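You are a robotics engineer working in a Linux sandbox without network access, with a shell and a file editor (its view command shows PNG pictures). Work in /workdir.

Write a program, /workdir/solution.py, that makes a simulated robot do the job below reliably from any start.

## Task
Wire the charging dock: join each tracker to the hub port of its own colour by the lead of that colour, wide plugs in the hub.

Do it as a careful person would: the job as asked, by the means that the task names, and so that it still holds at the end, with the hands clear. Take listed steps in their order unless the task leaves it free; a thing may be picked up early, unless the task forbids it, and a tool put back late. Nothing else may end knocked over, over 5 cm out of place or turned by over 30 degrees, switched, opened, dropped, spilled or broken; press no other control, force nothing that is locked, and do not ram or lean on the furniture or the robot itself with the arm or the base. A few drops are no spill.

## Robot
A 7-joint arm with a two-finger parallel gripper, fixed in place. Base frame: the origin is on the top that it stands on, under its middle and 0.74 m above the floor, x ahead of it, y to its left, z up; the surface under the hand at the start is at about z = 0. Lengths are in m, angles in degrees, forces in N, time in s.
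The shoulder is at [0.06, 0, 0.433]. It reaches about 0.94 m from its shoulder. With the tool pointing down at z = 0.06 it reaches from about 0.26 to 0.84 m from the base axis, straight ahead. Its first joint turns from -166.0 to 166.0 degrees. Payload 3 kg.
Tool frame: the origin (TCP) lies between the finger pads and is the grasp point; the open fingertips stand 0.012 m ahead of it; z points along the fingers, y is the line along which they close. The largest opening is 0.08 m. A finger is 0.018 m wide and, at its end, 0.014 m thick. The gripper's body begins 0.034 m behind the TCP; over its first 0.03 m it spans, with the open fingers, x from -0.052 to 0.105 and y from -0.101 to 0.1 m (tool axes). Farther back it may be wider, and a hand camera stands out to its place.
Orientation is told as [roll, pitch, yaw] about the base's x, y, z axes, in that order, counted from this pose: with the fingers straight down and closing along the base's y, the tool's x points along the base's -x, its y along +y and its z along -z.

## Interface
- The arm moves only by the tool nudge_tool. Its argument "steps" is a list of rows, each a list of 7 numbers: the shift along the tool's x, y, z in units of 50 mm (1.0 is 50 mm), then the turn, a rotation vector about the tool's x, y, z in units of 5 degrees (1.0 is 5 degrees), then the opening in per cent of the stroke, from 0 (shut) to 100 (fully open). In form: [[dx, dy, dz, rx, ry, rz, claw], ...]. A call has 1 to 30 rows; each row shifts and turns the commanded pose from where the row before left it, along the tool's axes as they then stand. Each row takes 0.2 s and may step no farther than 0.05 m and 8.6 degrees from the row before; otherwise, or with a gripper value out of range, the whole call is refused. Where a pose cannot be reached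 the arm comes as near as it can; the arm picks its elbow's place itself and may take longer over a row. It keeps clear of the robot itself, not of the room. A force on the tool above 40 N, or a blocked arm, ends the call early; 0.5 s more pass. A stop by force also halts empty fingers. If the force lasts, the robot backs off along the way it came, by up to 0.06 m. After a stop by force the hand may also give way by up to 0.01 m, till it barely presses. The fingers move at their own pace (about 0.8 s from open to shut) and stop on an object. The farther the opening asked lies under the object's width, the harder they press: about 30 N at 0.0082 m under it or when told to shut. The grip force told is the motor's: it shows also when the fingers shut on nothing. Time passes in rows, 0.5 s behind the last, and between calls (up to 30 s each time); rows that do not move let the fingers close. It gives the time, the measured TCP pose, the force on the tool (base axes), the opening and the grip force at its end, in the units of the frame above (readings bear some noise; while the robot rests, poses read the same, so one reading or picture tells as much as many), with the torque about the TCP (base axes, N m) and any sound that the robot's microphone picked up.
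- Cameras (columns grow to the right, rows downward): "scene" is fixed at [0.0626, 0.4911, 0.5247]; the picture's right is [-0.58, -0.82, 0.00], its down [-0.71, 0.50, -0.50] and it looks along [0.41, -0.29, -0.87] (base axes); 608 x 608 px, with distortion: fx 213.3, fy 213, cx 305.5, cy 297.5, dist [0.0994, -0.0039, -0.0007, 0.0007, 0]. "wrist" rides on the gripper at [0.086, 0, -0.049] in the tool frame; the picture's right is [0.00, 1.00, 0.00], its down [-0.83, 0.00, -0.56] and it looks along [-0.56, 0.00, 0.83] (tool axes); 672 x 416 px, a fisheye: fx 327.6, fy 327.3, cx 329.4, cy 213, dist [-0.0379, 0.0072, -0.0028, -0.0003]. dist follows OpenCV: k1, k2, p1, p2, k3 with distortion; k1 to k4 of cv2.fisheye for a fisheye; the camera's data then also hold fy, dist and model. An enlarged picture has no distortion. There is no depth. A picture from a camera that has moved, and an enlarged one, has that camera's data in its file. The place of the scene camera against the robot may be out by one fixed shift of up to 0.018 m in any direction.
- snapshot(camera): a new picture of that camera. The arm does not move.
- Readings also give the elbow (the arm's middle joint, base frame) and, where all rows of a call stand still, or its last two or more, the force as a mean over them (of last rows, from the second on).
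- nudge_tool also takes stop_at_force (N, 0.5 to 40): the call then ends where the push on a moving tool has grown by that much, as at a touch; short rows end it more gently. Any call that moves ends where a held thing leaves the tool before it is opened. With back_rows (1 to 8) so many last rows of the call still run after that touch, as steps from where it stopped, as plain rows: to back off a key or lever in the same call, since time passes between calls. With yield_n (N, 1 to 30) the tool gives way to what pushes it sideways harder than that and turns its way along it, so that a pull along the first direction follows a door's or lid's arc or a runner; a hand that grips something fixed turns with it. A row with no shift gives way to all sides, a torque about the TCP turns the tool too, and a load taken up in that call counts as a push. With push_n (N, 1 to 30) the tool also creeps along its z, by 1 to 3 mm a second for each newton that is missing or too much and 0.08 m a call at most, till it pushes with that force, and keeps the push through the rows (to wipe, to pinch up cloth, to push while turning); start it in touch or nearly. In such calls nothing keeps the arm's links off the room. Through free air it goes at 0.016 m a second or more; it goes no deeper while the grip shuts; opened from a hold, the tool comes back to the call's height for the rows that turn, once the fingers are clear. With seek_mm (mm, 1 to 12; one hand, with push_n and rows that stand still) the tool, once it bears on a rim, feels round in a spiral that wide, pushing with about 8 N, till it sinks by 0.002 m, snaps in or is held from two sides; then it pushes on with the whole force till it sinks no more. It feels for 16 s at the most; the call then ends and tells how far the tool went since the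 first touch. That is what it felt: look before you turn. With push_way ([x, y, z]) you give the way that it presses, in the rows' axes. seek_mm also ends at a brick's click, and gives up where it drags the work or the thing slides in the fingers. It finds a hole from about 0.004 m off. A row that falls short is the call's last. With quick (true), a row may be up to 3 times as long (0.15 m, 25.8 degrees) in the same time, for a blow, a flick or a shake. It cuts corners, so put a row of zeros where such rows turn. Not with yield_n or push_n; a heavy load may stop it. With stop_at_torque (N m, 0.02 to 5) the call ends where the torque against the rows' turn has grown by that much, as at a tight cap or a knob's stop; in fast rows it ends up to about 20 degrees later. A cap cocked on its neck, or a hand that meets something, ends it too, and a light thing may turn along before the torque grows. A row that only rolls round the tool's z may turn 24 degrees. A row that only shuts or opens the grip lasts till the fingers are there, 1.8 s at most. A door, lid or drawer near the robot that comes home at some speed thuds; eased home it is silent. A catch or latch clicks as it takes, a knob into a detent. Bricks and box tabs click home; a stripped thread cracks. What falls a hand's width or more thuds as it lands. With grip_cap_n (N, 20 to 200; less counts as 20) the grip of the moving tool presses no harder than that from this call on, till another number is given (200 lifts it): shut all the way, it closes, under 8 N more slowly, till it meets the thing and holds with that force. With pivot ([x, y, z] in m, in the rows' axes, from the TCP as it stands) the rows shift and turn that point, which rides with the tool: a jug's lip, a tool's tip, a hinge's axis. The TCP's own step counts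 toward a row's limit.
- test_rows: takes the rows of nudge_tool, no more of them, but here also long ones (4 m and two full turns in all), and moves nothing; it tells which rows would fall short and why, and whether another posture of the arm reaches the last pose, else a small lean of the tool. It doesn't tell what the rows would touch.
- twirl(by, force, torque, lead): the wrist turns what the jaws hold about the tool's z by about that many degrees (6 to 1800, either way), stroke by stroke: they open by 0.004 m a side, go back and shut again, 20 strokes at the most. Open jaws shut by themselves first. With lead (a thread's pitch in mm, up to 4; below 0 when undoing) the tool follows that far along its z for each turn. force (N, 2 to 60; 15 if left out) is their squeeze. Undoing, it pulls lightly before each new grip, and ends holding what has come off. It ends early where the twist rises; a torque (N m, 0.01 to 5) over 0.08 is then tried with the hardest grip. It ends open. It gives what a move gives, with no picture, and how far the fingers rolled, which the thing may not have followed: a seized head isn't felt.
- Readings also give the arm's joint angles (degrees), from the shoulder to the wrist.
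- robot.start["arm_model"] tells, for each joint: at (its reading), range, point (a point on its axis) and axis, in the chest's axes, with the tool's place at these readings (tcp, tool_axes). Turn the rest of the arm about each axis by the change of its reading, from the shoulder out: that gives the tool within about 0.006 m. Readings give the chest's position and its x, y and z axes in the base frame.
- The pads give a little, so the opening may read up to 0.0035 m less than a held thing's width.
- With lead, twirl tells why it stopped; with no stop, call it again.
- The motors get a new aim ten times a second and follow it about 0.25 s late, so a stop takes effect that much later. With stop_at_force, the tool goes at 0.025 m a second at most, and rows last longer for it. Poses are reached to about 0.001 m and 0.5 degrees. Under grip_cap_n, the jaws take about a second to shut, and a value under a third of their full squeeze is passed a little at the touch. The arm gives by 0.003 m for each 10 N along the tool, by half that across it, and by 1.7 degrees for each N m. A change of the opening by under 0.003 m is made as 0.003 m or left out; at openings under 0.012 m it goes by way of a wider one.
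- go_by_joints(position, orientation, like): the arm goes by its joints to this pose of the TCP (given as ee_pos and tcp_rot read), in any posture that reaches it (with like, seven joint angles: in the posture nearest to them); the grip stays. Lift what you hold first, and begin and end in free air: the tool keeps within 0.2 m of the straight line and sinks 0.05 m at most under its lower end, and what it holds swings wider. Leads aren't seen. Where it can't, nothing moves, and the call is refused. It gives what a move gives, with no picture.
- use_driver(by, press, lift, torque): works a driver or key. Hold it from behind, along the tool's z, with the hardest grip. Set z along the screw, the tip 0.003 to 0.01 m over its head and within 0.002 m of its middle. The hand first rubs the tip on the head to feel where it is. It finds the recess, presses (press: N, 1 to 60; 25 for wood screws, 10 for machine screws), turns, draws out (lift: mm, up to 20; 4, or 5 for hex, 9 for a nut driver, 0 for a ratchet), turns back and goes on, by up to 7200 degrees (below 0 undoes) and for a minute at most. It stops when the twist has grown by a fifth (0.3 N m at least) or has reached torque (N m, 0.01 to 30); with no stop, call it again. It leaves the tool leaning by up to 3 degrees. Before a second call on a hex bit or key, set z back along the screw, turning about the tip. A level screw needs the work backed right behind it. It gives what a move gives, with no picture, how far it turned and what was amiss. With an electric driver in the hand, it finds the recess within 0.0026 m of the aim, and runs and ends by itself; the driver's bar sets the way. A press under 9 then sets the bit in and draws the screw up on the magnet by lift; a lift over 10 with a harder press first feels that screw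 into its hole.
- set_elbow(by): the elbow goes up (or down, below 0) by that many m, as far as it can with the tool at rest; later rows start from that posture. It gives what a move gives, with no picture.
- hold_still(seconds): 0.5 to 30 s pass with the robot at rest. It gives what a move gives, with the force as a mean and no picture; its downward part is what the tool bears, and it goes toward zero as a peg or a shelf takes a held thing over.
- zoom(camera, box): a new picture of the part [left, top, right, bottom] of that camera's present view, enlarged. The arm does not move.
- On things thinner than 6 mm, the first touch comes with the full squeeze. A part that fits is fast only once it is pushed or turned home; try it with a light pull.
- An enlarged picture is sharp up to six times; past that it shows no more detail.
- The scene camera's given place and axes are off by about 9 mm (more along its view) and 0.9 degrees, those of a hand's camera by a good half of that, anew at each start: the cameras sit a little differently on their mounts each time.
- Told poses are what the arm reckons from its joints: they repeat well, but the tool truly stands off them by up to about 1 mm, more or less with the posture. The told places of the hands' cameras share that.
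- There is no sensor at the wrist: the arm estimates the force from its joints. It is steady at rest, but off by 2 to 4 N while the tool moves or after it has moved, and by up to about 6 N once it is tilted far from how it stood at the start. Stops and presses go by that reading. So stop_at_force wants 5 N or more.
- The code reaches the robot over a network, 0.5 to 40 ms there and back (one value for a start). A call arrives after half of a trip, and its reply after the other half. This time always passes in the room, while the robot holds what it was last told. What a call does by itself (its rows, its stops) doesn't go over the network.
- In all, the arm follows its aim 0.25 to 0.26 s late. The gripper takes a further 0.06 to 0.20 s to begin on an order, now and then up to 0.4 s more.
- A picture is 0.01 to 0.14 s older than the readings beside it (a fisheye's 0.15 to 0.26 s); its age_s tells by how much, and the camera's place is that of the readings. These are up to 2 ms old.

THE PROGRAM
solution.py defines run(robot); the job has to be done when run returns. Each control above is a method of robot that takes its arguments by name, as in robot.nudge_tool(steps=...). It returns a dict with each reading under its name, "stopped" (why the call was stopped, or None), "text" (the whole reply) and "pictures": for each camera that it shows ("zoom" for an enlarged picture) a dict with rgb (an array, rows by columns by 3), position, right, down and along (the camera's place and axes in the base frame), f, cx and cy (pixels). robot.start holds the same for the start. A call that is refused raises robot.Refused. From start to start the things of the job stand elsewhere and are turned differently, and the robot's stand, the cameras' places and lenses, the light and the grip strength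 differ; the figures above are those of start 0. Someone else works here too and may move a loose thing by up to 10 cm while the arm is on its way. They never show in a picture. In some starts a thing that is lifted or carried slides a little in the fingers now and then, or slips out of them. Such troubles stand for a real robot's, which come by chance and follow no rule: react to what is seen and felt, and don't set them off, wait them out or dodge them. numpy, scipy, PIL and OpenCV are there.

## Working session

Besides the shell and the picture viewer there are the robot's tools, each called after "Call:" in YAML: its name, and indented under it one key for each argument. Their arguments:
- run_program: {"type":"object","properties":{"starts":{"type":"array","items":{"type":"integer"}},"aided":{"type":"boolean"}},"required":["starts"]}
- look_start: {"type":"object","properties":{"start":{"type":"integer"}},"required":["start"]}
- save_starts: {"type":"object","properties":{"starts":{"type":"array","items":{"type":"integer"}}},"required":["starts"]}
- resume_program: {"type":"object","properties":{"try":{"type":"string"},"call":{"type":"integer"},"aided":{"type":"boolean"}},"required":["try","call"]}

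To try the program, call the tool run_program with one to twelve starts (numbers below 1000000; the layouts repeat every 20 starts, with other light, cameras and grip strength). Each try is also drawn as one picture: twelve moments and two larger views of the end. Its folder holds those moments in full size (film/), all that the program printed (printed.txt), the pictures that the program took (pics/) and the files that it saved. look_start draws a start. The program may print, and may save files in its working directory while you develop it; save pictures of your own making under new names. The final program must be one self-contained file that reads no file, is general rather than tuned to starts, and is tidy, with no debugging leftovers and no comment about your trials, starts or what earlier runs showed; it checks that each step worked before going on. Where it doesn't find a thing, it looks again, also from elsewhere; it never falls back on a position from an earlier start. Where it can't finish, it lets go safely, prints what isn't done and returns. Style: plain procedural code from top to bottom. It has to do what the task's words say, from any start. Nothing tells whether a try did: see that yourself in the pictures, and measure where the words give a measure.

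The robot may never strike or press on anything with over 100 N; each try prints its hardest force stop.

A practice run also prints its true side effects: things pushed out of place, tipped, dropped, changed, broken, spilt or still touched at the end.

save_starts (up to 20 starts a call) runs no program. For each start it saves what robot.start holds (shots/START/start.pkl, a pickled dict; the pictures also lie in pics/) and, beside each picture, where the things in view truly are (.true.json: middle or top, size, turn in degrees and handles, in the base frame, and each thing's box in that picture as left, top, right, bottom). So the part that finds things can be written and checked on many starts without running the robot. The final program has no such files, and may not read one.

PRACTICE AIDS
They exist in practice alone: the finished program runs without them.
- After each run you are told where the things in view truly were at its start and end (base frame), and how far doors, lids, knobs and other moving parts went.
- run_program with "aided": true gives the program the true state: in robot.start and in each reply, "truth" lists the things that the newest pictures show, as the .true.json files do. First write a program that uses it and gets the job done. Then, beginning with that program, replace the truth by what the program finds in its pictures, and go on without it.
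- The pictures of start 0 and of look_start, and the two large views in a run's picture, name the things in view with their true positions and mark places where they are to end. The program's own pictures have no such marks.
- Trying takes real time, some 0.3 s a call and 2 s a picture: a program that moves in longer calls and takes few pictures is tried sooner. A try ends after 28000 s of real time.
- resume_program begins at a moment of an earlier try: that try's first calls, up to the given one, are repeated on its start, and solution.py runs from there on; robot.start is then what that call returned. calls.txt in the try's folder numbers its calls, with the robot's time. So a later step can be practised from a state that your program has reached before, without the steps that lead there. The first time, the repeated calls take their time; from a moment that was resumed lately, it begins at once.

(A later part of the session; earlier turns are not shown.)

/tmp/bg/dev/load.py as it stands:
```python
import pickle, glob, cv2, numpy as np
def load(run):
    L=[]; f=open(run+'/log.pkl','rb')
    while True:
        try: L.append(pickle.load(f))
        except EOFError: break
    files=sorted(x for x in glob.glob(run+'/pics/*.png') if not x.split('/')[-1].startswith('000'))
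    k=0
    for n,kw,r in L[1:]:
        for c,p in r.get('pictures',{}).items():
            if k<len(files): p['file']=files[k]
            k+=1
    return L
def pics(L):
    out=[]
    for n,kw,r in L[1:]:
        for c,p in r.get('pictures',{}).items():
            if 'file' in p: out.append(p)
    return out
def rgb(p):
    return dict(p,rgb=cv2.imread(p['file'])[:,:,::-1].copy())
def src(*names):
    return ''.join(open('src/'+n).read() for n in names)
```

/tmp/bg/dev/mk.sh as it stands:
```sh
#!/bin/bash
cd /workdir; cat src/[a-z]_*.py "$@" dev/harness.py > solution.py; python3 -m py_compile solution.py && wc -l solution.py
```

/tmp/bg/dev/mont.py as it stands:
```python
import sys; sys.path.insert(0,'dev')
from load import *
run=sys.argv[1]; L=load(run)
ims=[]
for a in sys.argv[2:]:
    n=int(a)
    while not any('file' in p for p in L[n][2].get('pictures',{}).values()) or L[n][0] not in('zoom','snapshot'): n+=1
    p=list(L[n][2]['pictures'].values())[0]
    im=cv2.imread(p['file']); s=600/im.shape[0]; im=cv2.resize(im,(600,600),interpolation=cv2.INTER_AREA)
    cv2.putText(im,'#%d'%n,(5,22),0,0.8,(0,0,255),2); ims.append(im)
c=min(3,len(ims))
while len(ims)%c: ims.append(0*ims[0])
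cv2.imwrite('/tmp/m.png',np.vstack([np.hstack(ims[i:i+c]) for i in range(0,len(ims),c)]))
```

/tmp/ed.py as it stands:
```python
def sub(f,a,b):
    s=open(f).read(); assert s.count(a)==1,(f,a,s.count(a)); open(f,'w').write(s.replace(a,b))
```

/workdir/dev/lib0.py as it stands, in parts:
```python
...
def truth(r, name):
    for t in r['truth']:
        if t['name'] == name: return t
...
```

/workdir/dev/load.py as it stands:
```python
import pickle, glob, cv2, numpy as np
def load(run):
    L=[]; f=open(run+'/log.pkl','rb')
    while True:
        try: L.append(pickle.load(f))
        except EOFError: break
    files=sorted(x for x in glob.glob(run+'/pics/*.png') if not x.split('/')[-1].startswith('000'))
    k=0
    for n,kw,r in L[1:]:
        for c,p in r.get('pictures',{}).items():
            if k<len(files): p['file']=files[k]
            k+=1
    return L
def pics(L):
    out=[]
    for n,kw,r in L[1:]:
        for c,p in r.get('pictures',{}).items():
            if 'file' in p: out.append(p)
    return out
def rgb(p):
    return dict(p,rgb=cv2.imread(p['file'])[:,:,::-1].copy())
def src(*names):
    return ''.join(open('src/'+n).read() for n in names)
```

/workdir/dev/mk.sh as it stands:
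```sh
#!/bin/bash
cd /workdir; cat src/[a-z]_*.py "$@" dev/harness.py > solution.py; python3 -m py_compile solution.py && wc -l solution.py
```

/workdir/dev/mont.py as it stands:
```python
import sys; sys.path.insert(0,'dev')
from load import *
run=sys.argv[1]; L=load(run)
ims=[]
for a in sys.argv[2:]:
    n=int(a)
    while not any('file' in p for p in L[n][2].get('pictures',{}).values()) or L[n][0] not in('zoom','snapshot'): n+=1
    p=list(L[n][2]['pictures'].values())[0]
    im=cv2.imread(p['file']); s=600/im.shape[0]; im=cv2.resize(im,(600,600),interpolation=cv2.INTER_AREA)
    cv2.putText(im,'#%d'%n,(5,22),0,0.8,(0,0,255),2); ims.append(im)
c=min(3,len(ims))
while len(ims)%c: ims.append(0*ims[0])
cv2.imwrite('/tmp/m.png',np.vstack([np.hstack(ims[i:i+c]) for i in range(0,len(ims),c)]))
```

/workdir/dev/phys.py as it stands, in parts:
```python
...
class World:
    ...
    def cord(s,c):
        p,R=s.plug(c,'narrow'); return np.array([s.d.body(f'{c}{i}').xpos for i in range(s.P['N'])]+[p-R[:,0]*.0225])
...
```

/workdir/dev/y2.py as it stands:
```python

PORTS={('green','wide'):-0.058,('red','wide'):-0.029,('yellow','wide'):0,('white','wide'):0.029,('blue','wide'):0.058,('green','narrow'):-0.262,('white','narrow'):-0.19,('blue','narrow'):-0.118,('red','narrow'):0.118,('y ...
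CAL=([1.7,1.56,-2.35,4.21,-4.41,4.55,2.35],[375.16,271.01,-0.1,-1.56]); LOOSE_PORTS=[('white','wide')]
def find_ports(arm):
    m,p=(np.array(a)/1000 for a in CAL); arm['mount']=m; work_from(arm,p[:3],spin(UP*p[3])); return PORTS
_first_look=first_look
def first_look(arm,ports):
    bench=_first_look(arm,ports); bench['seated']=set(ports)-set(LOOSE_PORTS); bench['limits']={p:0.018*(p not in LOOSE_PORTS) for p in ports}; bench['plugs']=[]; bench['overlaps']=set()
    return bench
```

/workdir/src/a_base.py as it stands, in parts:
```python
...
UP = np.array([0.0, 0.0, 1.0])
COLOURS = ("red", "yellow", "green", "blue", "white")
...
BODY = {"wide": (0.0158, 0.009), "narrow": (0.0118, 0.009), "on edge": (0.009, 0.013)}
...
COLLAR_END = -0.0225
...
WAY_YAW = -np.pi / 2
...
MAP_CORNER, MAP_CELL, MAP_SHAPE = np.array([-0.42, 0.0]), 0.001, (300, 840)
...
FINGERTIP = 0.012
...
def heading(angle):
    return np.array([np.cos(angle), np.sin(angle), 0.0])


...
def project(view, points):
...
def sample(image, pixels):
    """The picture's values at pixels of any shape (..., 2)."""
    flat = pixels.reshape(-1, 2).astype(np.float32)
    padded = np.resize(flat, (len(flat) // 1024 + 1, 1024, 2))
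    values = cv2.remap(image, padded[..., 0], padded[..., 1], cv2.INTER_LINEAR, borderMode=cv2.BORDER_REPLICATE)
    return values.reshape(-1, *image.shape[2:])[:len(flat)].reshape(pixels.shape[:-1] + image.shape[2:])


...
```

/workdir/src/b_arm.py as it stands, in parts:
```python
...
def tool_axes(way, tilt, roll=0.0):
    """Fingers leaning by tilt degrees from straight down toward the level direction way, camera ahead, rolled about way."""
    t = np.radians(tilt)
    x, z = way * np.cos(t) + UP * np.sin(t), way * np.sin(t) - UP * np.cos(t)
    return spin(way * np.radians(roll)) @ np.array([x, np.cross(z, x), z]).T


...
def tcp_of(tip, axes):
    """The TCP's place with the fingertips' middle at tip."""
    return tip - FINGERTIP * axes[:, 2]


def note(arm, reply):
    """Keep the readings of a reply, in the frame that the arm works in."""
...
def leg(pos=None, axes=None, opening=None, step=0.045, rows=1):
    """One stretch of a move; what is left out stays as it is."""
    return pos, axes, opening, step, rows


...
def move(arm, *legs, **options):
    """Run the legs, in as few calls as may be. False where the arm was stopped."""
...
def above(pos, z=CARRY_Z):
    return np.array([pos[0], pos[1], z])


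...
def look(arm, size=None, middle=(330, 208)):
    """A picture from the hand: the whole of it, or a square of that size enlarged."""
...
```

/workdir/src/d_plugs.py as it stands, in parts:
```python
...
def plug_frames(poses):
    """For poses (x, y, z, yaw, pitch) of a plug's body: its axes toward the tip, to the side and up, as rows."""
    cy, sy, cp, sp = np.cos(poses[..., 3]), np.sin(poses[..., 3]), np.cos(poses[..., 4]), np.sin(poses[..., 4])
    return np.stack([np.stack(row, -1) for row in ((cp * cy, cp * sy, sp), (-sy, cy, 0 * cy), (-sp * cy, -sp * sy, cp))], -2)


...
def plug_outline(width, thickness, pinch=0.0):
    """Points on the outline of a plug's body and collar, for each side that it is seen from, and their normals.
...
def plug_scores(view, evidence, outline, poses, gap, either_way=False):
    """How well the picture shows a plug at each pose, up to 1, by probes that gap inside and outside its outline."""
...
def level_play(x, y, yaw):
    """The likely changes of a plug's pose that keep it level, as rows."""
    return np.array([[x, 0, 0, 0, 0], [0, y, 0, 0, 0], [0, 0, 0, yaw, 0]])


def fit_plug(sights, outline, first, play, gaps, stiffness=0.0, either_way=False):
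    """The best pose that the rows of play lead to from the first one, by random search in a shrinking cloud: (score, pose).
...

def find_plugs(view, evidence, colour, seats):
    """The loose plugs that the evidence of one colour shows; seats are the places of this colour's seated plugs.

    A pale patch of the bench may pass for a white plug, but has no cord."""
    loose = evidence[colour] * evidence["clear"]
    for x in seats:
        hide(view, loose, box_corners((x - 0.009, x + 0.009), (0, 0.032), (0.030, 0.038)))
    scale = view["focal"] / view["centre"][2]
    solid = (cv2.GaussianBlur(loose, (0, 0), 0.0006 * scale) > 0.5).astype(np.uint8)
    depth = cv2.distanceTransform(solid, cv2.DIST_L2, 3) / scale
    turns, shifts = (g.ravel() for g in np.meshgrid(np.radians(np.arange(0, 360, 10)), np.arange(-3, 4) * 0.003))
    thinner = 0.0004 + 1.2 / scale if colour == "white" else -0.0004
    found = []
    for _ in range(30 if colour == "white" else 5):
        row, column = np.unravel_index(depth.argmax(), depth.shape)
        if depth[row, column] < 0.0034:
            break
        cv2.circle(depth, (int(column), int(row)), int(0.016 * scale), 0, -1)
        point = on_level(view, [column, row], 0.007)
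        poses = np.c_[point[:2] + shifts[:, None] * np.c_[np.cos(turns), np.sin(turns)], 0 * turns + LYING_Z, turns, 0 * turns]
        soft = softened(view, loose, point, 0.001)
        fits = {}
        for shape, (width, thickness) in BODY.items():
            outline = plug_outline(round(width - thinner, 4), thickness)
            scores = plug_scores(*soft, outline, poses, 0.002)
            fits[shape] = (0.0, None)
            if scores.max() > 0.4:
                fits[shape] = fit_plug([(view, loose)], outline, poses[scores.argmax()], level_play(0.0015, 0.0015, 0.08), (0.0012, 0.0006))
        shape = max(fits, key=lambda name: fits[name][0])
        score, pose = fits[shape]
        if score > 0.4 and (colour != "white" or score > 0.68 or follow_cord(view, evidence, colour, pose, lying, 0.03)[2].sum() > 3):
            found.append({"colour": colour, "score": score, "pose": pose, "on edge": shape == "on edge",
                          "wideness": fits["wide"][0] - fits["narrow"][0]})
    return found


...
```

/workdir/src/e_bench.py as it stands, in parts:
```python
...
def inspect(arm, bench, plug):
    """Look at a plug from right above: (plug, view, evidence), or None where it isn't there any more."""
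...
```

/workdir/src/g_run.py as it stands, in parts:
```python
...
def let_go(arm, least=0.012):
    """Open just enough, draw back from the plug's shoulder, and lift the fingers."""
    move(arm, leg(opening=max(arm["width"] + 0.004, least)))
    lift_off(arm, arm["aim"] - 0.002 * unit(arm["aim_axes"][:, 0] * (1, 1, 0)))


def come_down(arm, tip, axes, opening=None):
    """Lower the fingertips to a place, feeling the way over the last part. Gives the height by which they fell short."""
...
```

```bash
cd /workdir; cat > /tmp/e.py <<'EOF'
exec(open('/tmp/ed.py').read())
sub('src/d_plugs.py','''def find_plugs(view, evidence, colour, seats):
    """The loose plugs that the evidence of one colour shows; seats are the places of this colour's seated plugs.

    A pale patch of the bench may pass for a white plug, but has no cord."""
''','''def cord_behind(view, layer, poses):
    """For each pose of a plug, how well the layer shows a cord right behind its collar, up to 1."""
    probes = np.array([[(COLLAR_END - back, aside, 0) for aside in np.arange(-4, 5) * 0.001] for back in (0.006, 0.010, 0.014)])
    return sample(layer, project(view, probes @ plug_frames(poses)[:, None] + poses[:, None, None, :3])).max(2).mean(1)


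def find_plugs(view, evidence, colour, seats):
    """The loose plugs that the evidence of one colour shows; seats are the places of this colour's seated plugs.

    A pale patch of the bench may pass for a white plug, and a white plug's bright tip for its collar, but neither has a cord."""
''')
sub('src/d_plugs.py','''        fits = {}
        for shape, (width, thickness) in BODY.items():
            outline = plug_outline(round(width - thinner, 4), thickness)
            scores = plug_scores(*soft, outline, poses, 0.002)
            fits[shape] = (0.0, None)
            if scores.max() > 0.4:
                fits[shape] = fit_plug([(view, loose)], outline, poses[scores.argmax()], level_play(0.0015, 0.0015, 0.08), (0.0012, 0.0006))
''','''        corded = 0.25 * cord_behind(view, evidence["cords"][colour], poses) if colour == "white" else 0
        fits = {}
        for shape, (width, thickness) in BODY.items():
            outline = plug_outline(round(width - thinner, 4), thickness)
            scores = plug_scores(*soft, outline, poses, 0.002)
            best = np.argmax(scores + corded)
            fits[shape] = (0.0, None)
            if scores[best] > 0.4:
                fits[shape] = fit_plug([(view, loose)], outline, poses[best], level_play(0.0015, 0.0015, 0.08), (0.0012, 0.0006))
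''')
EOF
python3 /tmp/e.py
cat > /tmp/v3.py <<'EOF'
import sys,glob,time; sys.path.insert(0,'dev')
from load import *
def build(d):
    G={}; exec(''.join(open(f).read() for f in sorted(glob.glob(d+'/[a-z]_*.py'))),G); return G
A,B=build('dev/src_025'),build('src')
L=load('runs/027_start161')
m=np.array([1.7,1.56,-2.35,4.21,-4.41,4.55,2.35])/1000; p=np.array([375.16,271.01,-0.1,-1.56])/1000
class R:
    def zoom(s,**k): return {'pictures':{'zoom':s.p}}
for n,(f,kw,r) in enumerate(L):
    if f=='zoom' and kw['box'][2]-kw['box'][0]==330 and n>18:
        k=n
        while 'ee_pos' not in L[k][2]: k-=1
        out=[]
        for G in (A,B):
            rob=R(); rob.p=rgb(r['pictures']['zoom'])
            arm={"robot":rob,"mount":m,"opening":.026,"origin":p[:3],"frame":G['spin'](G['UP']*p[3]),"popped":False,"snapped":False}; G['note'](arm,L[k][2])
            v=G['look'](arm,330); ev=G['bench_evidence'](v); t=time.process_time()
            fs=sorted(G['find_plugs'](v,ev,'white',[-0.19]),key=lambda q:-q['score'])
            out.append(str([(round(q['score'],2),(q['pose'][:2]*1000).round().tolist(),round((np.degrees(q['pose'][3])+270)%360-180),'E'*q['on edge']) for q in fs[:2]])+' %.1fs'%(time.process_time()-t))
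        T=[t for t in r.get('truth',[]) if t['name']=='wide white plug']
        print(n,T and ((np.array(T[0]['centre'])-p[:3])*1000).round().tolist(),out[0],'->',out[1])
EOF
python3 /tmp/v3.py
```

```text
20 [53.0, 153.0, 11.0] [] 0.2s -> [(0.96, [55.0, 153.0], 92, 'E')] 0.3s
29 [52.0, 150.0, 10.0] [] 0.2s -> [(0.91, [55.0, 150.0], 92, 'E')] 0.3s
40 [7.0, 168.0, 9.0] [] 0.2s -> [(0.83, [9.0, 169.0], 72, 'E'), (0.83, [9.0, 168.0], 72, 'E')] 0.3s
49 [7.0, 158.0, 8.0] [] 0.2s -> [(0.71, [7.0, 159.0], 70, 'E'), (0.71, [7.0, 159.0], 70, 'E')] 0.3s
58 [11.0, 167.0, 8.0] [] 0.2s -> [(0.69, [10.0, 167.0], 72, 'E'), (0.69, [10.0, 167.0], 72, 'E')] 0.2s
69 [-57.0, 90.0, 12.0] [(0.78, [-57.0, 89.0], 53, '')] 0.2s -> [(0.78, [-57.0, 89.0], 53, '')] 0.3s
78 [-64.0, 88.0, 9.0] [(0.91, [-65.0, 88.0], 47, '')] 0.2s -> [(0.91, [-65.0, 88.0], 47, ''), (0.9, [-65.0, 88.0], 48, '')] 0.3s
81 [-64.0, 88.0, 9.0] [(0.52, [-64.0, 89.0], 46, '')] 0.1s -> [(0.52, [-64.0, 89.0], 46, '')] 0.1s
89 [-103.0, 134.0, 8.0] [(0.72, [-104.0, 136.0], 88, 'E')] 0.2s -> [(0.72, [-104.0, 136.0], 88, 'E')] 0.3s
91 [-103.0, 134.0, 8.0] [(0.88, [-102.0, 134.0], -93, 'E'), (0.84, [-102.0, 134.0], 86, 'E')] 0.1s -> [(0.84, [-102.0, 134.0], 86, 'E')] 0.1s
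100 [-100.0, 127.0, 9.0] [(0.73, [-100.0, 127.0], -95, 'E')] 0.2s -> [(0.69, [-100.0, 127.0], 87, 'E'), (0.68, [-100.0, 127.0], 87, 'E')] 0.3s
109 [-97.0, 121.0, 10.0] [(0.72, [-97.0, 123.0], -99, 'E'), (0.72, [-97.0, 123.0], -100, 'E')] 0.2s -> [(0.66, [-98.0, 122.0], 82, ''), (0.66, [-98.0, 122.0], 82, '')] 0.3s
121 [-33.0, 95.0, 10.0] [(0.92, [-32.0, 95.0], -176, ''), (0.91, [-32.0, 95.0], -175, '')] 0.3s -> [(0.92, [-32.0, 95.0], -176, ''), (0.91, [-32.0, 95.0], -175, '')] 0.3s
132 [-30.0, 100.0, 15.0] [(0.72, [-28.0, 99.0], 3, '')] 0.2s -> [(0.72, [-28.0, 99.0], 3, '')] 0.3s
141 [-50.0, 69.0, 16.0] [(0.82, [-50.0, 65.0], 127, '')] 0.2s -> [(0.82, [-50.0, 65.0], 127, ''), (0.81, [-50.0, 65.0], 127, '')] 0.3s
143 [-50.0, 69.0, 16.0] [] 0.3s -> [] 0.4s
151 [-50.0, 69.0, 16.0] [(0.6, [-47.0, 69.0], 124, '')] 0.2s -> [(0.6, [-47.0, 69.0], 124, '')] 0.3s
162 [-49.0, 72.0, 18.0] [(0.54, [-49.0, 72.0], 149, ''), (0.54, [-49.0, 72.0], 149, '')] 0.2s -> [(0.54, [-49.0, 72.0], 149, ''), (0.54, [-49.0, 72.0], 149, '')] 0.3s
164 [-49.0, 72.0, 18.0] [(0.54, [-47.0, 74.0], 143, '')] 0.3s -> [(0.54, [-47.0, 74.0], 143, ''), (0.54, [-47.0, 74.0], 143, '')] 0.4s
175 [-63.0, 81.0, 15.0] [(0.62, [-63.0, 79.0], 122, '')] 0.2s -> [(0.64, [-63.0, 79.0], 121, ''), (0.62, [-63.0, 79.0], 122, '')] 0.3s
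186 [-51.0, 81.0, 12.0] [(0.86, [-50.0, 79.0], 119, '')] 0.2s -> [(0.86, [-50.0, 79.0], 119, ''), (0.83, [-50.0, 79.0], 121, '')] 0.3s
188 [-51.0, 81.0, 12.0] [(0.6, [-52.0, 81.0], 115, '')] 0.2s -> [(0.6, [-52.0, 81.0], 115, '')] 0.4s
199 [-47.0, 86.0, 10.0] [(0.78, [-46.0, 85.0], 109, '')] 0.2s -> [(0.79, [-46.0, 85.0], 109, ''), (0.78, [-46.0, 85.0], 109, '')] 0.3s
210 [-49.0, 71.0, 11.0] [(0.78, [-48.0, 69.0], 74, '')] 0.2s -> [(0.78, [-48.0, 69.0], 74, ''), (0.57, [-57.0, 71.0], 77, '')] 0.3s
212 [-49.0, 71.0, 11.0] [(0.5, [-47.0, 70.0], 68, '')] 0.3s -> [(0.5, [-47.0, 70.0], 68, ''), (0.49, [-55.0, 72.0], 70, '')] 0.4s
228 [-51.0, 70.0, 10.0] [(0.58, [-50.0, 71.0], 72, '')] 0.3s -> [(0.58, [-50.0, 71.0], 72, ''), (0.47, [-59.0, 72.0], 73, '')] 0.4s
238 [-52.0, 72.0, 10.0] [(0.61, [-51.0, 71.0], 72, '')] 0.2s -> [(0.61, [-51.0, 71.0], 72, '')] 0.3s
246 [-55.0, 66.0, 10.0] [(0.65, [-54.0, 66.0], 76, '')] 0.2s -> [(0.65, [-54.0, 66.0], 76, ''), (0.65, [-54.0, 66.0], 76, '')] 0.3s
252 [-57.0, 66.0, 11.0] [(0.56, [-55.0, 67.0], 75, '')] 0.2s -> [(0.56, [-55.0, 67.0], 75, ''), (0.47, [-63.0, 67.0], 77, '')] 0.3s
260 [-60.0, 69.0, 10.0] [(0.52, [-59.0, 69.0], 82, '')] 0.2s -> [(0.52, [-59.0, 69.0], 82, '')] 0.3s
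271 [-56.0, 87.0, 12.0] [(0.65, [-55.0, 87.0], 102, '')] 0.2s -> [(0.65, [-55.0, 87.0], 102, ''), (0.65, [-55.0, 87.0], 102, '')] 0.3s
279 [-55.0, 84.0, 12.0] [(0.46, [-59.0, 85.0], 93, '')] 0.3s -> [(0.46, [-59.0, 85.0], 93, '')] 0.3s
290 [-43.0, 93.0, 11.0] [(0.73, [-43.0, 93.0], 105, '')] 0.2s -> [(0.73, [-43.0, 93.0], 105, '')] 0.2s
```

```bash
cd /workdir; cat > dev/y3.py <<'EOF'
PORT=('white','wide')
def true(arm,label=''):
    t=arm["robot"].truth["wide white plug"]; c=(np.array(t['centre'])-arm['origin'])@arm['frame']
    print('>',label,'true',(c*1000).round(),t['tilt'],t['foot_top_z'],'tip',((arm['pos']+FINGERTIP*arm['axes'][:,2])*1000).round(1),'w',arm['width'],arm['reply']['force'],(arm['reply']['stopped'] or '')[:30]); return c
def see(arm,bench):
    c=true(arm); plug={"colour":PORT[0],"kind":PORT[1],"pose":np.r_[c,WAY_YAW,0]}
    plug,view,evidence=inspect(arm,bench,plug)
    print("=====",round(plug["score"],2),(plug["pose"][:2]*1000).round(1),round((np.degrees(plug["pose"][3])+270)%360-180),plug["on edge"]); return plug
def relay(arm,bench,x,y,yaw):
    plug=see(arm,bench); way=heading(plug['pose'][3])
    come_down(arm,above(plug['pose'][:3]+0.005*way,0.001),tool_axes(way,7),0.016); move(arm,leg(opening=0)); true(arm,'held')
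    way=heading(WAY_YAW+np.radians(yaw)); come_down(arm,np.array([x,y,0.001])+0.005*way,tool_axes(way,7)); let_go(arm,0.016)
def roll(arm,bench,side,gap,draw=0.019):
    plug=see(arm,bench); way=heading(plug['pose'][3]); aside=side*np.cross(UP,way); print('--- side',side,'gap',gap)
    axes=tool_axes(way,2,16*side); level=tool_axes(way,2)
    come_down(arm,above(plug['pose'][:3]-(gap/2+0.001)*aside,0.003),axes,gap); true(arm,'down')
    top=arm["aim"]+FINGERTIP*arm["aim_axes"][:,2]-0.002*UP
    low=above(top+draw*aside,0.0003+(gap/2+0.014)*np.sin(np.radians(16))-0.0023); mid=top+draw/2*aside
    for name,tip in (('mid',mid),('3/4',(mid+low)/2),('low',low)):
        move(arm,leg(tcp_of(top,axes),axes),leg(tcp_of(tip,axes),axes,step=0.002)) if name=='mid' else move(arm,leg(tcp_of(tip,axes),axes,step=0.002))
        true(arm,name)
    look(arm,200,(330,290))
    move(arm,leg(tcp_of(above(low,-0.0005),level),level,rows=4)); true(arm,'level')
    move(arm,leg(opening=0)); true(arm,'shut')
    let_go(arm,0.016)
def run(robot):
    arm = {"robot": robot, "mount": np.zeros(7), "opening": 0.026, "origin": np.zeros(3), "frame": np.eye(3), "popped": False, "snapped": False}
    note(arm, robot.start); ports=find_ports(arm); bench=first_look(arm,ports)
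    relay(arm,bench,-0.005,0.175,60)
    for side,gap in ((1,0.0173),(-1,0.0173),(1,0.016),(-1,0.016),(1,0.015),(-1,0.015)): roll(arm,bench,side,gap)
EOF
dev/mk.sh dev/y2.py dev/y3.py
```

```text
1718 solution.py
```

Call:
resume_program:
  try: "025_start161"
  call: 279
  aided: true

```text
start 161: the program ran to its end; ended at 595 s after 87 calls; force stops 1, the hardest at 40 N; side effects: none; picture: runs/028_start161/film.png
truly, at the start (base frame, m): red lead middle [0.59, 0.426, 0.002]; wide red plug middle [0.608, 0.323, 0.005], turned 173.0 degrees; narrow red plug middle [0.548, 0.332, 0.005], turned 173.0 degrees; yellow lead middle [0.445, 0.454, 0.002]; wide yellow plug middle [0.486, 0.358, 0.005], turned -174.0 degrees; narrow yellow plug middle [0.427, 0.353, 0.005], turned -174.0 degrees; green lead middle [0.304, 0.458, 0.003]; wide green plug middle [0.361, 0.371, 0.005], turned -164.0 degrees; narrow green plug middle [0.303, 0.356, 0.005], turned -165.0 degrees; blue lead middle [0.281, 0.451, 0.004]; wide blue plug middle [0.255, 0.334, 0.005], turned 159.0 degrees; narrow blue plug middle [0.207, 0.402, 0.005], turned 155.0 degrees; white lead middle [0.133, 0.425, 0.002]; wide white plug middle [0.157, 0.324, 0.005], turned 177.0 degrees; narrow white plug middle [0.098, 0.329, 0.005], turned 177.0 degrees; cooler middle [-0.058, 0.443, 0.053], turned 180.0 degrees
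truly, at the end (base frame, m): red lead middle [0.419, 0.364, 0.021]; wide red plug middle [0.346, 0.284, 0.034], turned 180.0 degrees; narrow red plug middle [0.493, 0.286, 0.034], turned -179.0 degrees; yellow lead middle [0.471, 0.354, 0.02]; wide yellow plug middle [0.376, 0.285, 0.034], turned 177.0 degrees; green lead middle [0.222, 0.369, 0.016]; wide green plug middle [0.317, 0.285, 0.034], turned -179.0 degrees; narrow green plug middle [0.114, 0.286, 0.034], turned 177.0 degrees; blue lead middle [0.341, 0.372, 0.02]; wide blue plug middle [0.433, 0.285, 0.034], turned 0.0 degrees; narrow blue plug middle [0.258, 0.286, 0.033], turned 178.0 degrees; white lead middle [0.245, 0.399, 0.019]; wide white plug middle [0.382, 0.438, 0.008], turned 33.0 degrees; narrow white plug middle [0.185, 0.286, 0.034], turned -179.0 degrees; cooler middle [-0.058, 0.443, 0.053], turned 180.0 degrees
real s 224 cpu 9.4
```

```bash
cd /workdir; grep -v "^  #" runs/028_start161/trace.txt | cut -c1-170; python3 dev/mont.py runs/028_start161 $(grep "230, 190" runs/028_start161/trace.txt | sed 's/ *#\([0-9]*\).*/\1/')
```

```text
survey [('rw', 0.49, -27, 17, 4), ('rn', 0.49, 133, 17, 3), ('yw', 0.48, 189, 17, 3), ('yn', 0.45, 2, 17, -11), ('gw', 0.49, -62, 17, -1), ('gn', 0.48, -262, 19, -1), ('b
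>  true [ 53. 153.  11.] 78 [-0.002, 0.023] tip [-232.2  185.   174.9] w 0.026 [1.8, 0.0, 0.0] 
===== 0.86 [ 53.3 151.3] 92 True
> held true [ 54. 151.  10.] 82 [-0.001, 0.021] tip [ 58.2 151.    4.6] w 0.0083 [0.4, -0.2, 2.6] 
>  true [  6. 171.   8.] 90 [0.0, 0.017] tip [ -2.8 172.7  77.9] w 0.0262 [0.6, 0.7, -1.7] 
===== 0.76 [  6.5 171.1] 78 True
--- side 1 gap 0.0173
> down true [  7. 170.   8.] 90 [0.0, 0.017] tip [  4.  161.6  14.6] w 0.0173 [1.0, -0.9, -0.3] stopped in row 8: the force on
> mid true [  8. 175.   9.] 90 [0.0, 0.018] tip [  5.9 170.7  14. ] w 0.0173 [1.2, 0.3, 2.3] 
> 3/4 true [  8. 172.   8.] 90 [0.0, 0.017] tip [  7.3 175.3   8.7] w 0.0173 [0.7, -1.1, 0.0] 
> low true [  9. 175.   8.] 90 [0.0, 0.016] tip [  8.6 178.3   6.7] w 0.0177 [-0.7, -7.8, 6.1] 
> level true [  9. 176.   8.] 90 [0.0, 0.016] tip [  8.9 180.    0.5] w 0.0173 [-0.5, -0.4, 2.3] 
> shut true [ 10. 180.   8.] 90 [0.0, 0.016] tip [  8.9 180.1   0.4] w 0.0083 [0.1, 0.4, 2.0] 
>  true [  9. 179.   8.] 90 [0.0, 0.016] tip [  6.7 180.8  78.5] w 0.0262 [1.0, 0.5, -1.2] 
===== 0.76 [  9.8 178.9] 82 True
--- side -1 gap 0.0173
> down true [  9. 179.   8.] 90 [0.0, 0.016] tip [ 11.4 189.2  14.1] w 0.0173 [1.9, 0.7, 2.2] stopped in row 9: the force on
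> mid true [  9. 174.   9.] 90 [0.0, 0.018] tip [ 10.1 180.   14.4] w 0.0175 [1.1, -0.2, 8.2] 
> 3/4 true [  9. 175.   8.] 90 [0.0, 0.016] tip [  9.5 174.5   7.5] w 0.0173 [0.9, 0.6, 0.4] 
> low true [  9. 175.   8.] 90 [0.0, 0.016] tip [  9.2 172.3   6.7] w 0.0175 [0.3, 4.0, 5.9] 
> level true [  9. 174.   8.] 90 [0.0, 0.016] tip [  9.2 170.1   0.5] w 0.017 [-1.4, 3.4, 4.4] 
> shut true [  8. 169.   8.] 90 [0.0, 0.016] tip [  9.2 168.8   0.4] w 0.0083 [-0.5, 1.0, 3.3] 
>  true [  9. 169.   8.] 90 [0.0, 0.016] tip [  7.7 169.6  77.3] w 0.0262 [0.7, 0.9, -1.6] 
===== 0.78 [  8.4 168.6] 81 True
--- side 1 gap 0.016
> down true [  9. 169.   8.] 90 [0.0, 0.016] tip [  6.3 159.5  14.2] w 0.0163 [2.4, 0.2, 1.3] stopped in row 8: the force on
> mid true [ 10. 174.   9.] 90 [0.0, 0.018] tip [  8.9 169.7  13.8] w 0.0165 [1.0, 0.4, 2.1] 
> 3/4 true [  9. 171.   8.] 90 [0.0, 0.016] tip [  9.5 174.    8.1] w 0.0163 [1.3, 0.3, -0.2] 
> low true [ 10. 173.   8.] 90 [0.0, 0.016] tip [ 10.5 176.5   7. ] w 0.0168 [0.2, -6.2, 5.8] 
> level true [  9. 176.   8.] 90 [0.0, 0.016] tip [ 10.7 178.8   0.7] w 0.016 [1.9, -0.5, 2.8] 
> shut true [  9. 180.   8.] 90 [0.0, 0.016] tip [ 10.8 179.    0.6] w 0.0083 [2.2, 0.4, 2.6] 
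>  true [  9. 179.   8.] 90 [0.0, 0.016] tip [  8.8 178.5  78.3] w 0.0262 [-0.1, 0.5, -1.5] 
===== 0.75 [  9.  178.7] 83 True
--- side -1 gap 0.016
> down true [  9. 178.   8.] 90 [0.0, 0.016] tip [ 10.9 187.4  14. ] w 0.0165 [-0.5, -1.0, 3.0] stopped in row 9: the force on
> mid true [  8. 173.   9.] 90 [0.0, 0.018] tip [  9.8 178.4  14.1] w 0.0168 [-1.6, -0.3, 9.0] 
> 3/4 true [  8. 174.   8.] 90 [0.0, 0.016] tip [  8.9 173.3   7.3] w 0.0163 [1.5, 0.5, 0.0] 
> low true [  8. 174.   8.] 90 [0.0, 0.016] tip [  9.2 170.5   6.5] w 0.0165 [1.1, 4.0, 5.9] 
> level true [  8. 173.   8.] 90 [0.0, 0.016] tip [  8.8 169.2   0.5] w 0.016 [0.2, 1.0, 2.1] 
> shut true [  8. 168.   8.] 90 [0.0, 0.016] tip [  8.7 168.1   0.4] w 0.0083 [0.5, -0.9, 1.0] 
>  true [  8. 169.   8.] 90 [0.0, 0.016] tip [  6.8 168.7  77.5] w 0.0262 [0.7, -0.5, -0.9] 
===== 0.78 [  7.7 167.8] 81 True
--- side 1 gap 0.015
> down true [  8. 169.   8.] 90 [0.0, 0.016] tip [  5.2 160.   14.3] w 0.0152 [0.6, -0.7, 0.0] stopped in row 9: the force on
> mid true [  9. 173.   9.] 90 [0.0, 0.018] tip [  8.2 169.2  13.7] w 0.0155 [-0.1, 0.8, 2.1] 
> 3/4 true [  9. 173.   9.] 90 [0.0, 0.018] tip [  8.9 173.1  10.5] w 0.0155 [1.9, -0.8, 6.1] 
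> low true [  9. 174.   8.] 90 [0.0, 0.016] tip [  8.5 176.3   6.6] w 0.0152 [-0.1, -1.2, 2.2] stopped in row 4: the force on
> level true [  9. 176.   8.] 90 [0.0, 0.016] tip [  9.2 178.6   0.6] w 0.015 [2.0, -3.1, 3.3] 
> shut true [  9. 180.   8.] 90 [0.0, 0.016] tip [  9.3 179.4   0.5] w 0.0083 [2.2, -2.0, 2.3] 
>  true [  8. 178.   8.] 90 [0.0, 0.016] tip [  6.9 179.6  77.4] w 0.0262 [1.6, 0.1, -0.8] 
===== 0.75 [  7.4 178.4] 83 True
--- side -1 gap 0.015
> down true [  8. 178.   8.] 90 [0.0, 0.016] tip [  8.6 188.1  14.2] w 0.0152 [2.3, 0.1, 1.0] stopped in row 9: the force on
> mid true [  8. 173.   9.] 90 [0.0, 0.018] tip [  7.5 177.8  14.4] w 0.0155 [-0.2, 0.1, 7.3] 
> 3/4 true [  7. 175.   8.] 90 [0.0, 0.016] tip [  7.4 172.7   7.7] w 0.0152 [-0.3, 0.7, 0.2] 
> low true [  7. 173.   8.] 90 [0.0, 0.016] tip [  7.1 169.6   6.4] w 0.0155 [1.4, 3.5, 4.4] 
> level true [  7. 171.   8.] 90 [0.0, 0.016] tip [  7.  167.9   0.4] w 0.015 [0.8, 0.7, 1.8] 
> shut true [  7. 167.   8.] 90 [0.0, 0.016] tip [  7.  167.4   0.4] w 0.0083 [1.2, -1.8, 2.2] 
```

View /tmp/m.png

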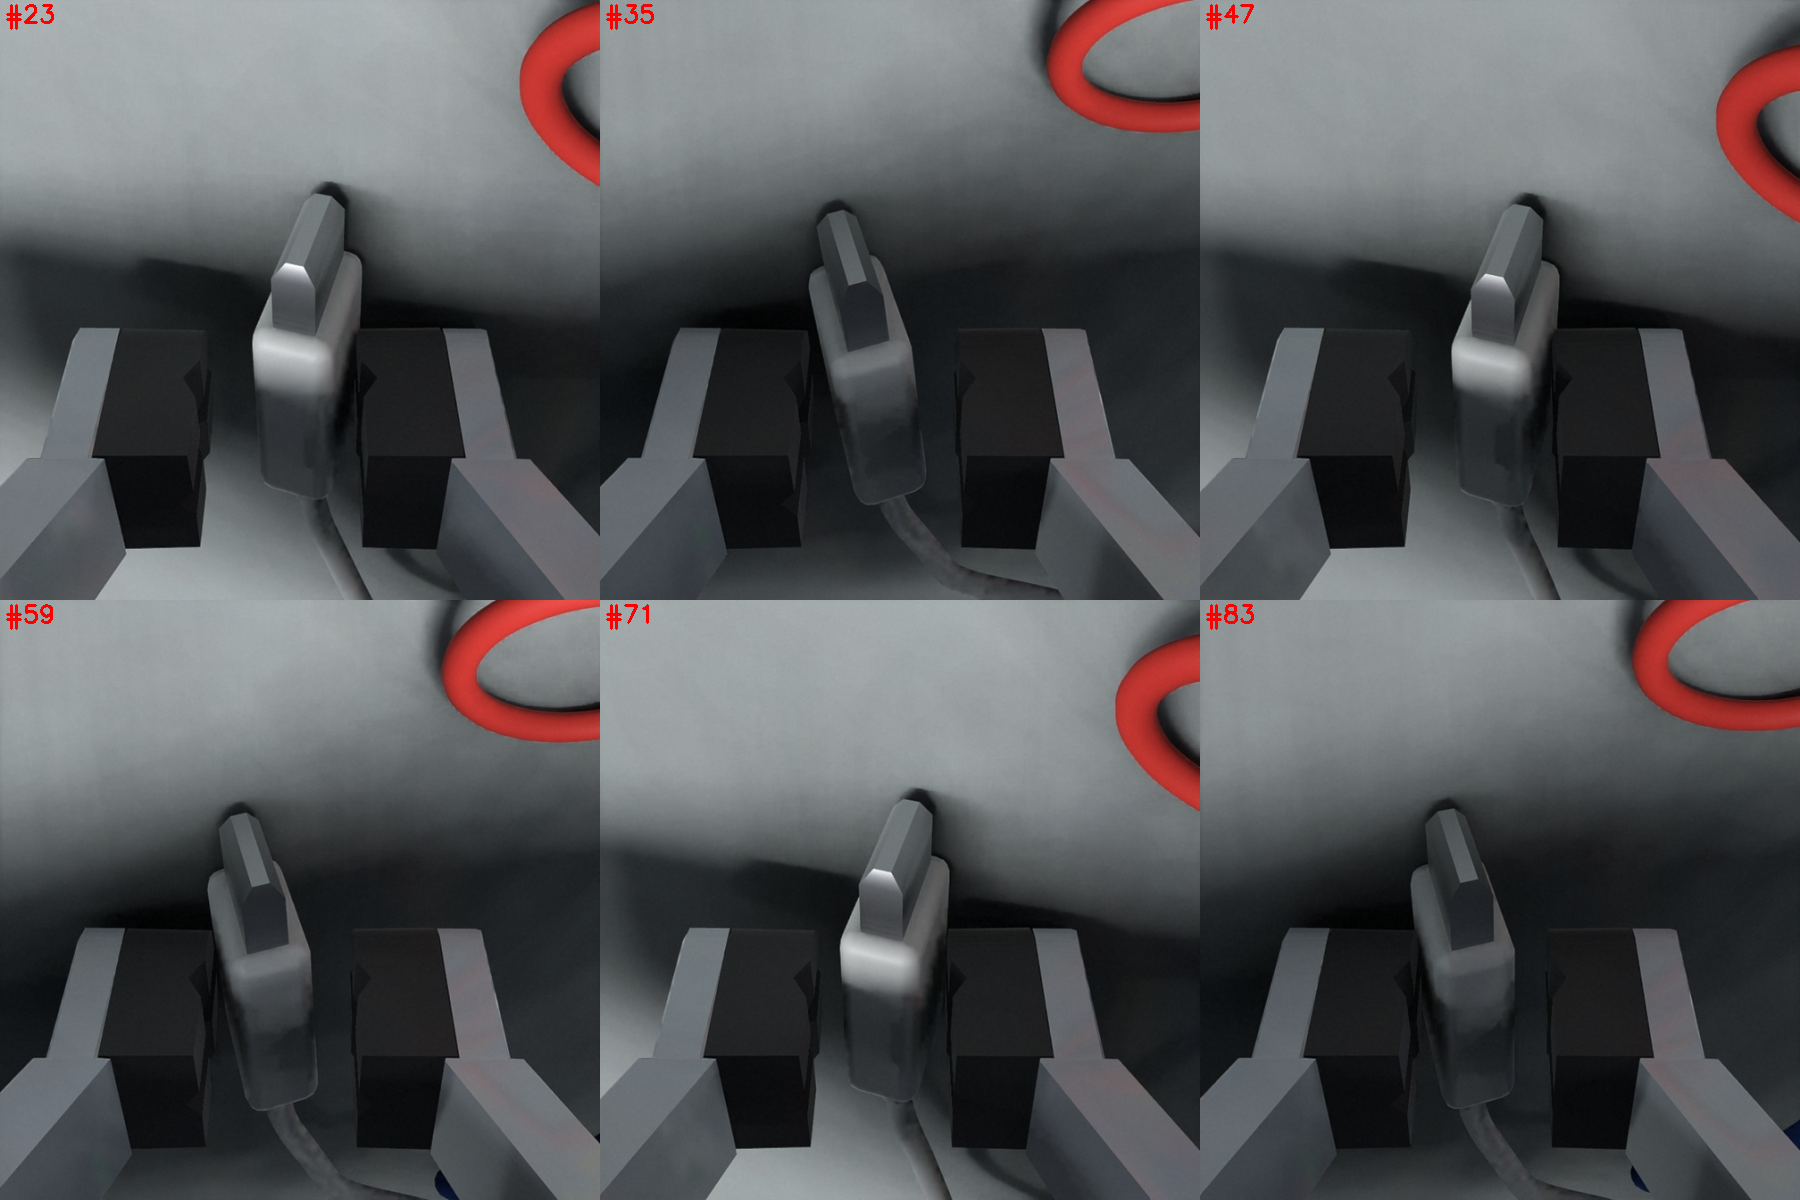

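```bash
cd /workdir; python3 - <<'EOF'
s=open('dev/y3.py').read()
a=s.index('def roll(');
s=s[:a]+'''def roll(arm,bench,side,gap,e,load=0.0025,extra=0.0):
    plug=see(arm,bench); way=heading(plug['pose'][3]); aside=side*np.cross(UP,way); print('--- side',side,'gap',gap,'e',e,'load',load)
    if not plug['on edge']: return False
    axes=tool_axes(way,2,16*side); level=tool_axes(way,2)
    come_down(arm,above(plug['pose'][:3]+(e-gap/2*0.96)*aside,0.003),axes,gap); true(arm,'down')
    top=arm["aim"]+FINGERTIP*arm["aim_axes"][:,2]; c=np.array([max(e,-0.0045)-0.0045,0.0158])
    def at(phi):
        p=np.radians(phi); q=np.array([c[0]*np.cos(p)+c[1]*np.sin(p),c[1]*np.cos(p)-c[0]*np.sin(p)])-c
        return top+q[0]*aside+(q[1]-load)*UP
    for phis in ((0,15,30,45),(60,),(75,),(90,)):
        move(arm,*[leg(tcp_of(at(p),axes),axes,step=0.002) for p in phis]); true(arm,'phi %d'%phis[-1])
    look(arm,200,(330,290))
    end=at(90)+extra*aside
    low=above(end,0.0003+(gap/2+0.014)*np.sin(np.radians(16))-0.0023)
    move(arm,leg(tcp_of(low,axes),axes,step=0.002),stop_at_force=22); true(arm,'low')
    move(arm,leg(tcp_of(above(low,-0.0005),level),level,rows=4),stop_at_force=22); true(arm,'level')
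    move(arm,leg(opening=0)); true(arm,'shut')
    let_go(arm,0.018)
    return True
def run(robot):
    arm = {"robot": robot, "mount": np.zeros(7), "opening": 0.026, "origin": np.zeros(3), "frame": np.eye(3), "popped": False, "snapped": False}
    note(arm, robot.start); ports=find_ports(arm)
    bench = {"ports": ports, "seated": set(ports)-{PORT}, "plugs": [], "map": {colour: np.zeros(MAP_SHAPE, np.float32) for colour in COLOURS}}
    relay(arm,bench,-0.005,0.175,60)
    for side,gap,e,extra in ((1,0.0168,-0.003,0),(-1,0.0168,-0.003,0),(1,0.0168,-0.0045,0.001),(-1,0.0168,-0.0045,0.001),(1,0.0168,-0.006,0.003),(-1,0.0168,-0.006,0.003)):
        if not roll(arm,bench,side,gap,e,extra=extra): break
'''
s=s.replace('''    t=arm["robot"].truth["wide white plug"]''','''    t=arm["robot"].truth.get("wide white plug") or dict(centre=[0.428,0.424,0.011],tilt=0,foot_top_z=0)''')
open('dev/y3.py','w').write(s)
EOF
dev/mk.sh dev/y2.py dev/y3.py
```

```text
1726 solution.py
```

Call:
resume_program:
  try: "025_start161"
  call: 279
  aided: true

```text
start 161: the program ran to its end; ended at 602 s after 93 calls; force stops 1, the hardest at 40 N; side effects: none; picture: runs/029_start161/film.png
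truly, at the start (base frame, m): red lead middle [0.59, 0.426, 0.002]; wide red plug middle [0.608, 0.323, 0.005], turned 173.0 degrees; narrow red plug middle [0.548, 0.332, 0.005], turned 173.0 degrees; yellow lead middle [0.445, 0.454, 0.002]; wide yellow plug middle [0.486, 0.358, 0.005], turned -174.0 degrees; narrow yellow plug middle [0.427, 0.353, 0.005], turned -174.0 degrees; green lead middle [0.304, 0.458, 0.003]; wide green plug middle [0.361, 0.371, 0.005], turned -164.0 degrees; narrow green plug middle [0.303, 0.356, 0.005], turned -165.0 degrees; blue lead middle [0.281, 0.451, 0.004]; wide blue plug middle [0.255, 0.334, 0.005], turned 159.0 degrees; narrow blue plug middle [0.207, 0.402, 0.005], turned 155.0 degrees; white lead middle [0.133, 0.425, 0.002]; wide white plug middle [0.157, 0.324, 0.005], turned 177.0 degrees; narrow white plug middle [0.098, 0.329, 0.005], turned 177.0 degrees; cooler middle [-0.058, 0.443, 0.053], turned 180.0 degrees
truly, at the end (base frame, m): red lead middle [0.419, 0.364, 0.021]; wide red plug middle [0.346, 0.284, 0.034], turned 180.0 degrees; narrow red plug middle [0.492, 0.286, 0.034], turned -179.0 degrees; yellow lead middle [0.471, 0.354, 0.02]; wide yellow plug middle [0.376, 0.285, 0.034], turned 177.0 degrees; green lead middle [0.222, 0.369, 0.016]; wide green plug middle [0.317, 0.285, 0.034], turned -179.0 degrees; narrow green plug middle [0.114, 0.286, 0.034], turned 177.0 degrees; blue lead middle [0.34, 0.372, 0.02]; wide blue plug middle [0.433, 0.285, 0.034], turned 1.0 degrees; narrow blue plug middle [0.258, 0.286, 0.033], turned 178.0 degrees; white lead middle [0.243, 0.4, 0.019]; wide white plug middle [0.379, 0.438, 0.008], turned -44.0 degrees; narrow white plug middle [0.185, 0.286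, 0.034], turned -179.0 degrees; cooler middle [-0.058, 0.443, 0.053], turned 180.0 degrees
real s 222 cpu 6.0
```

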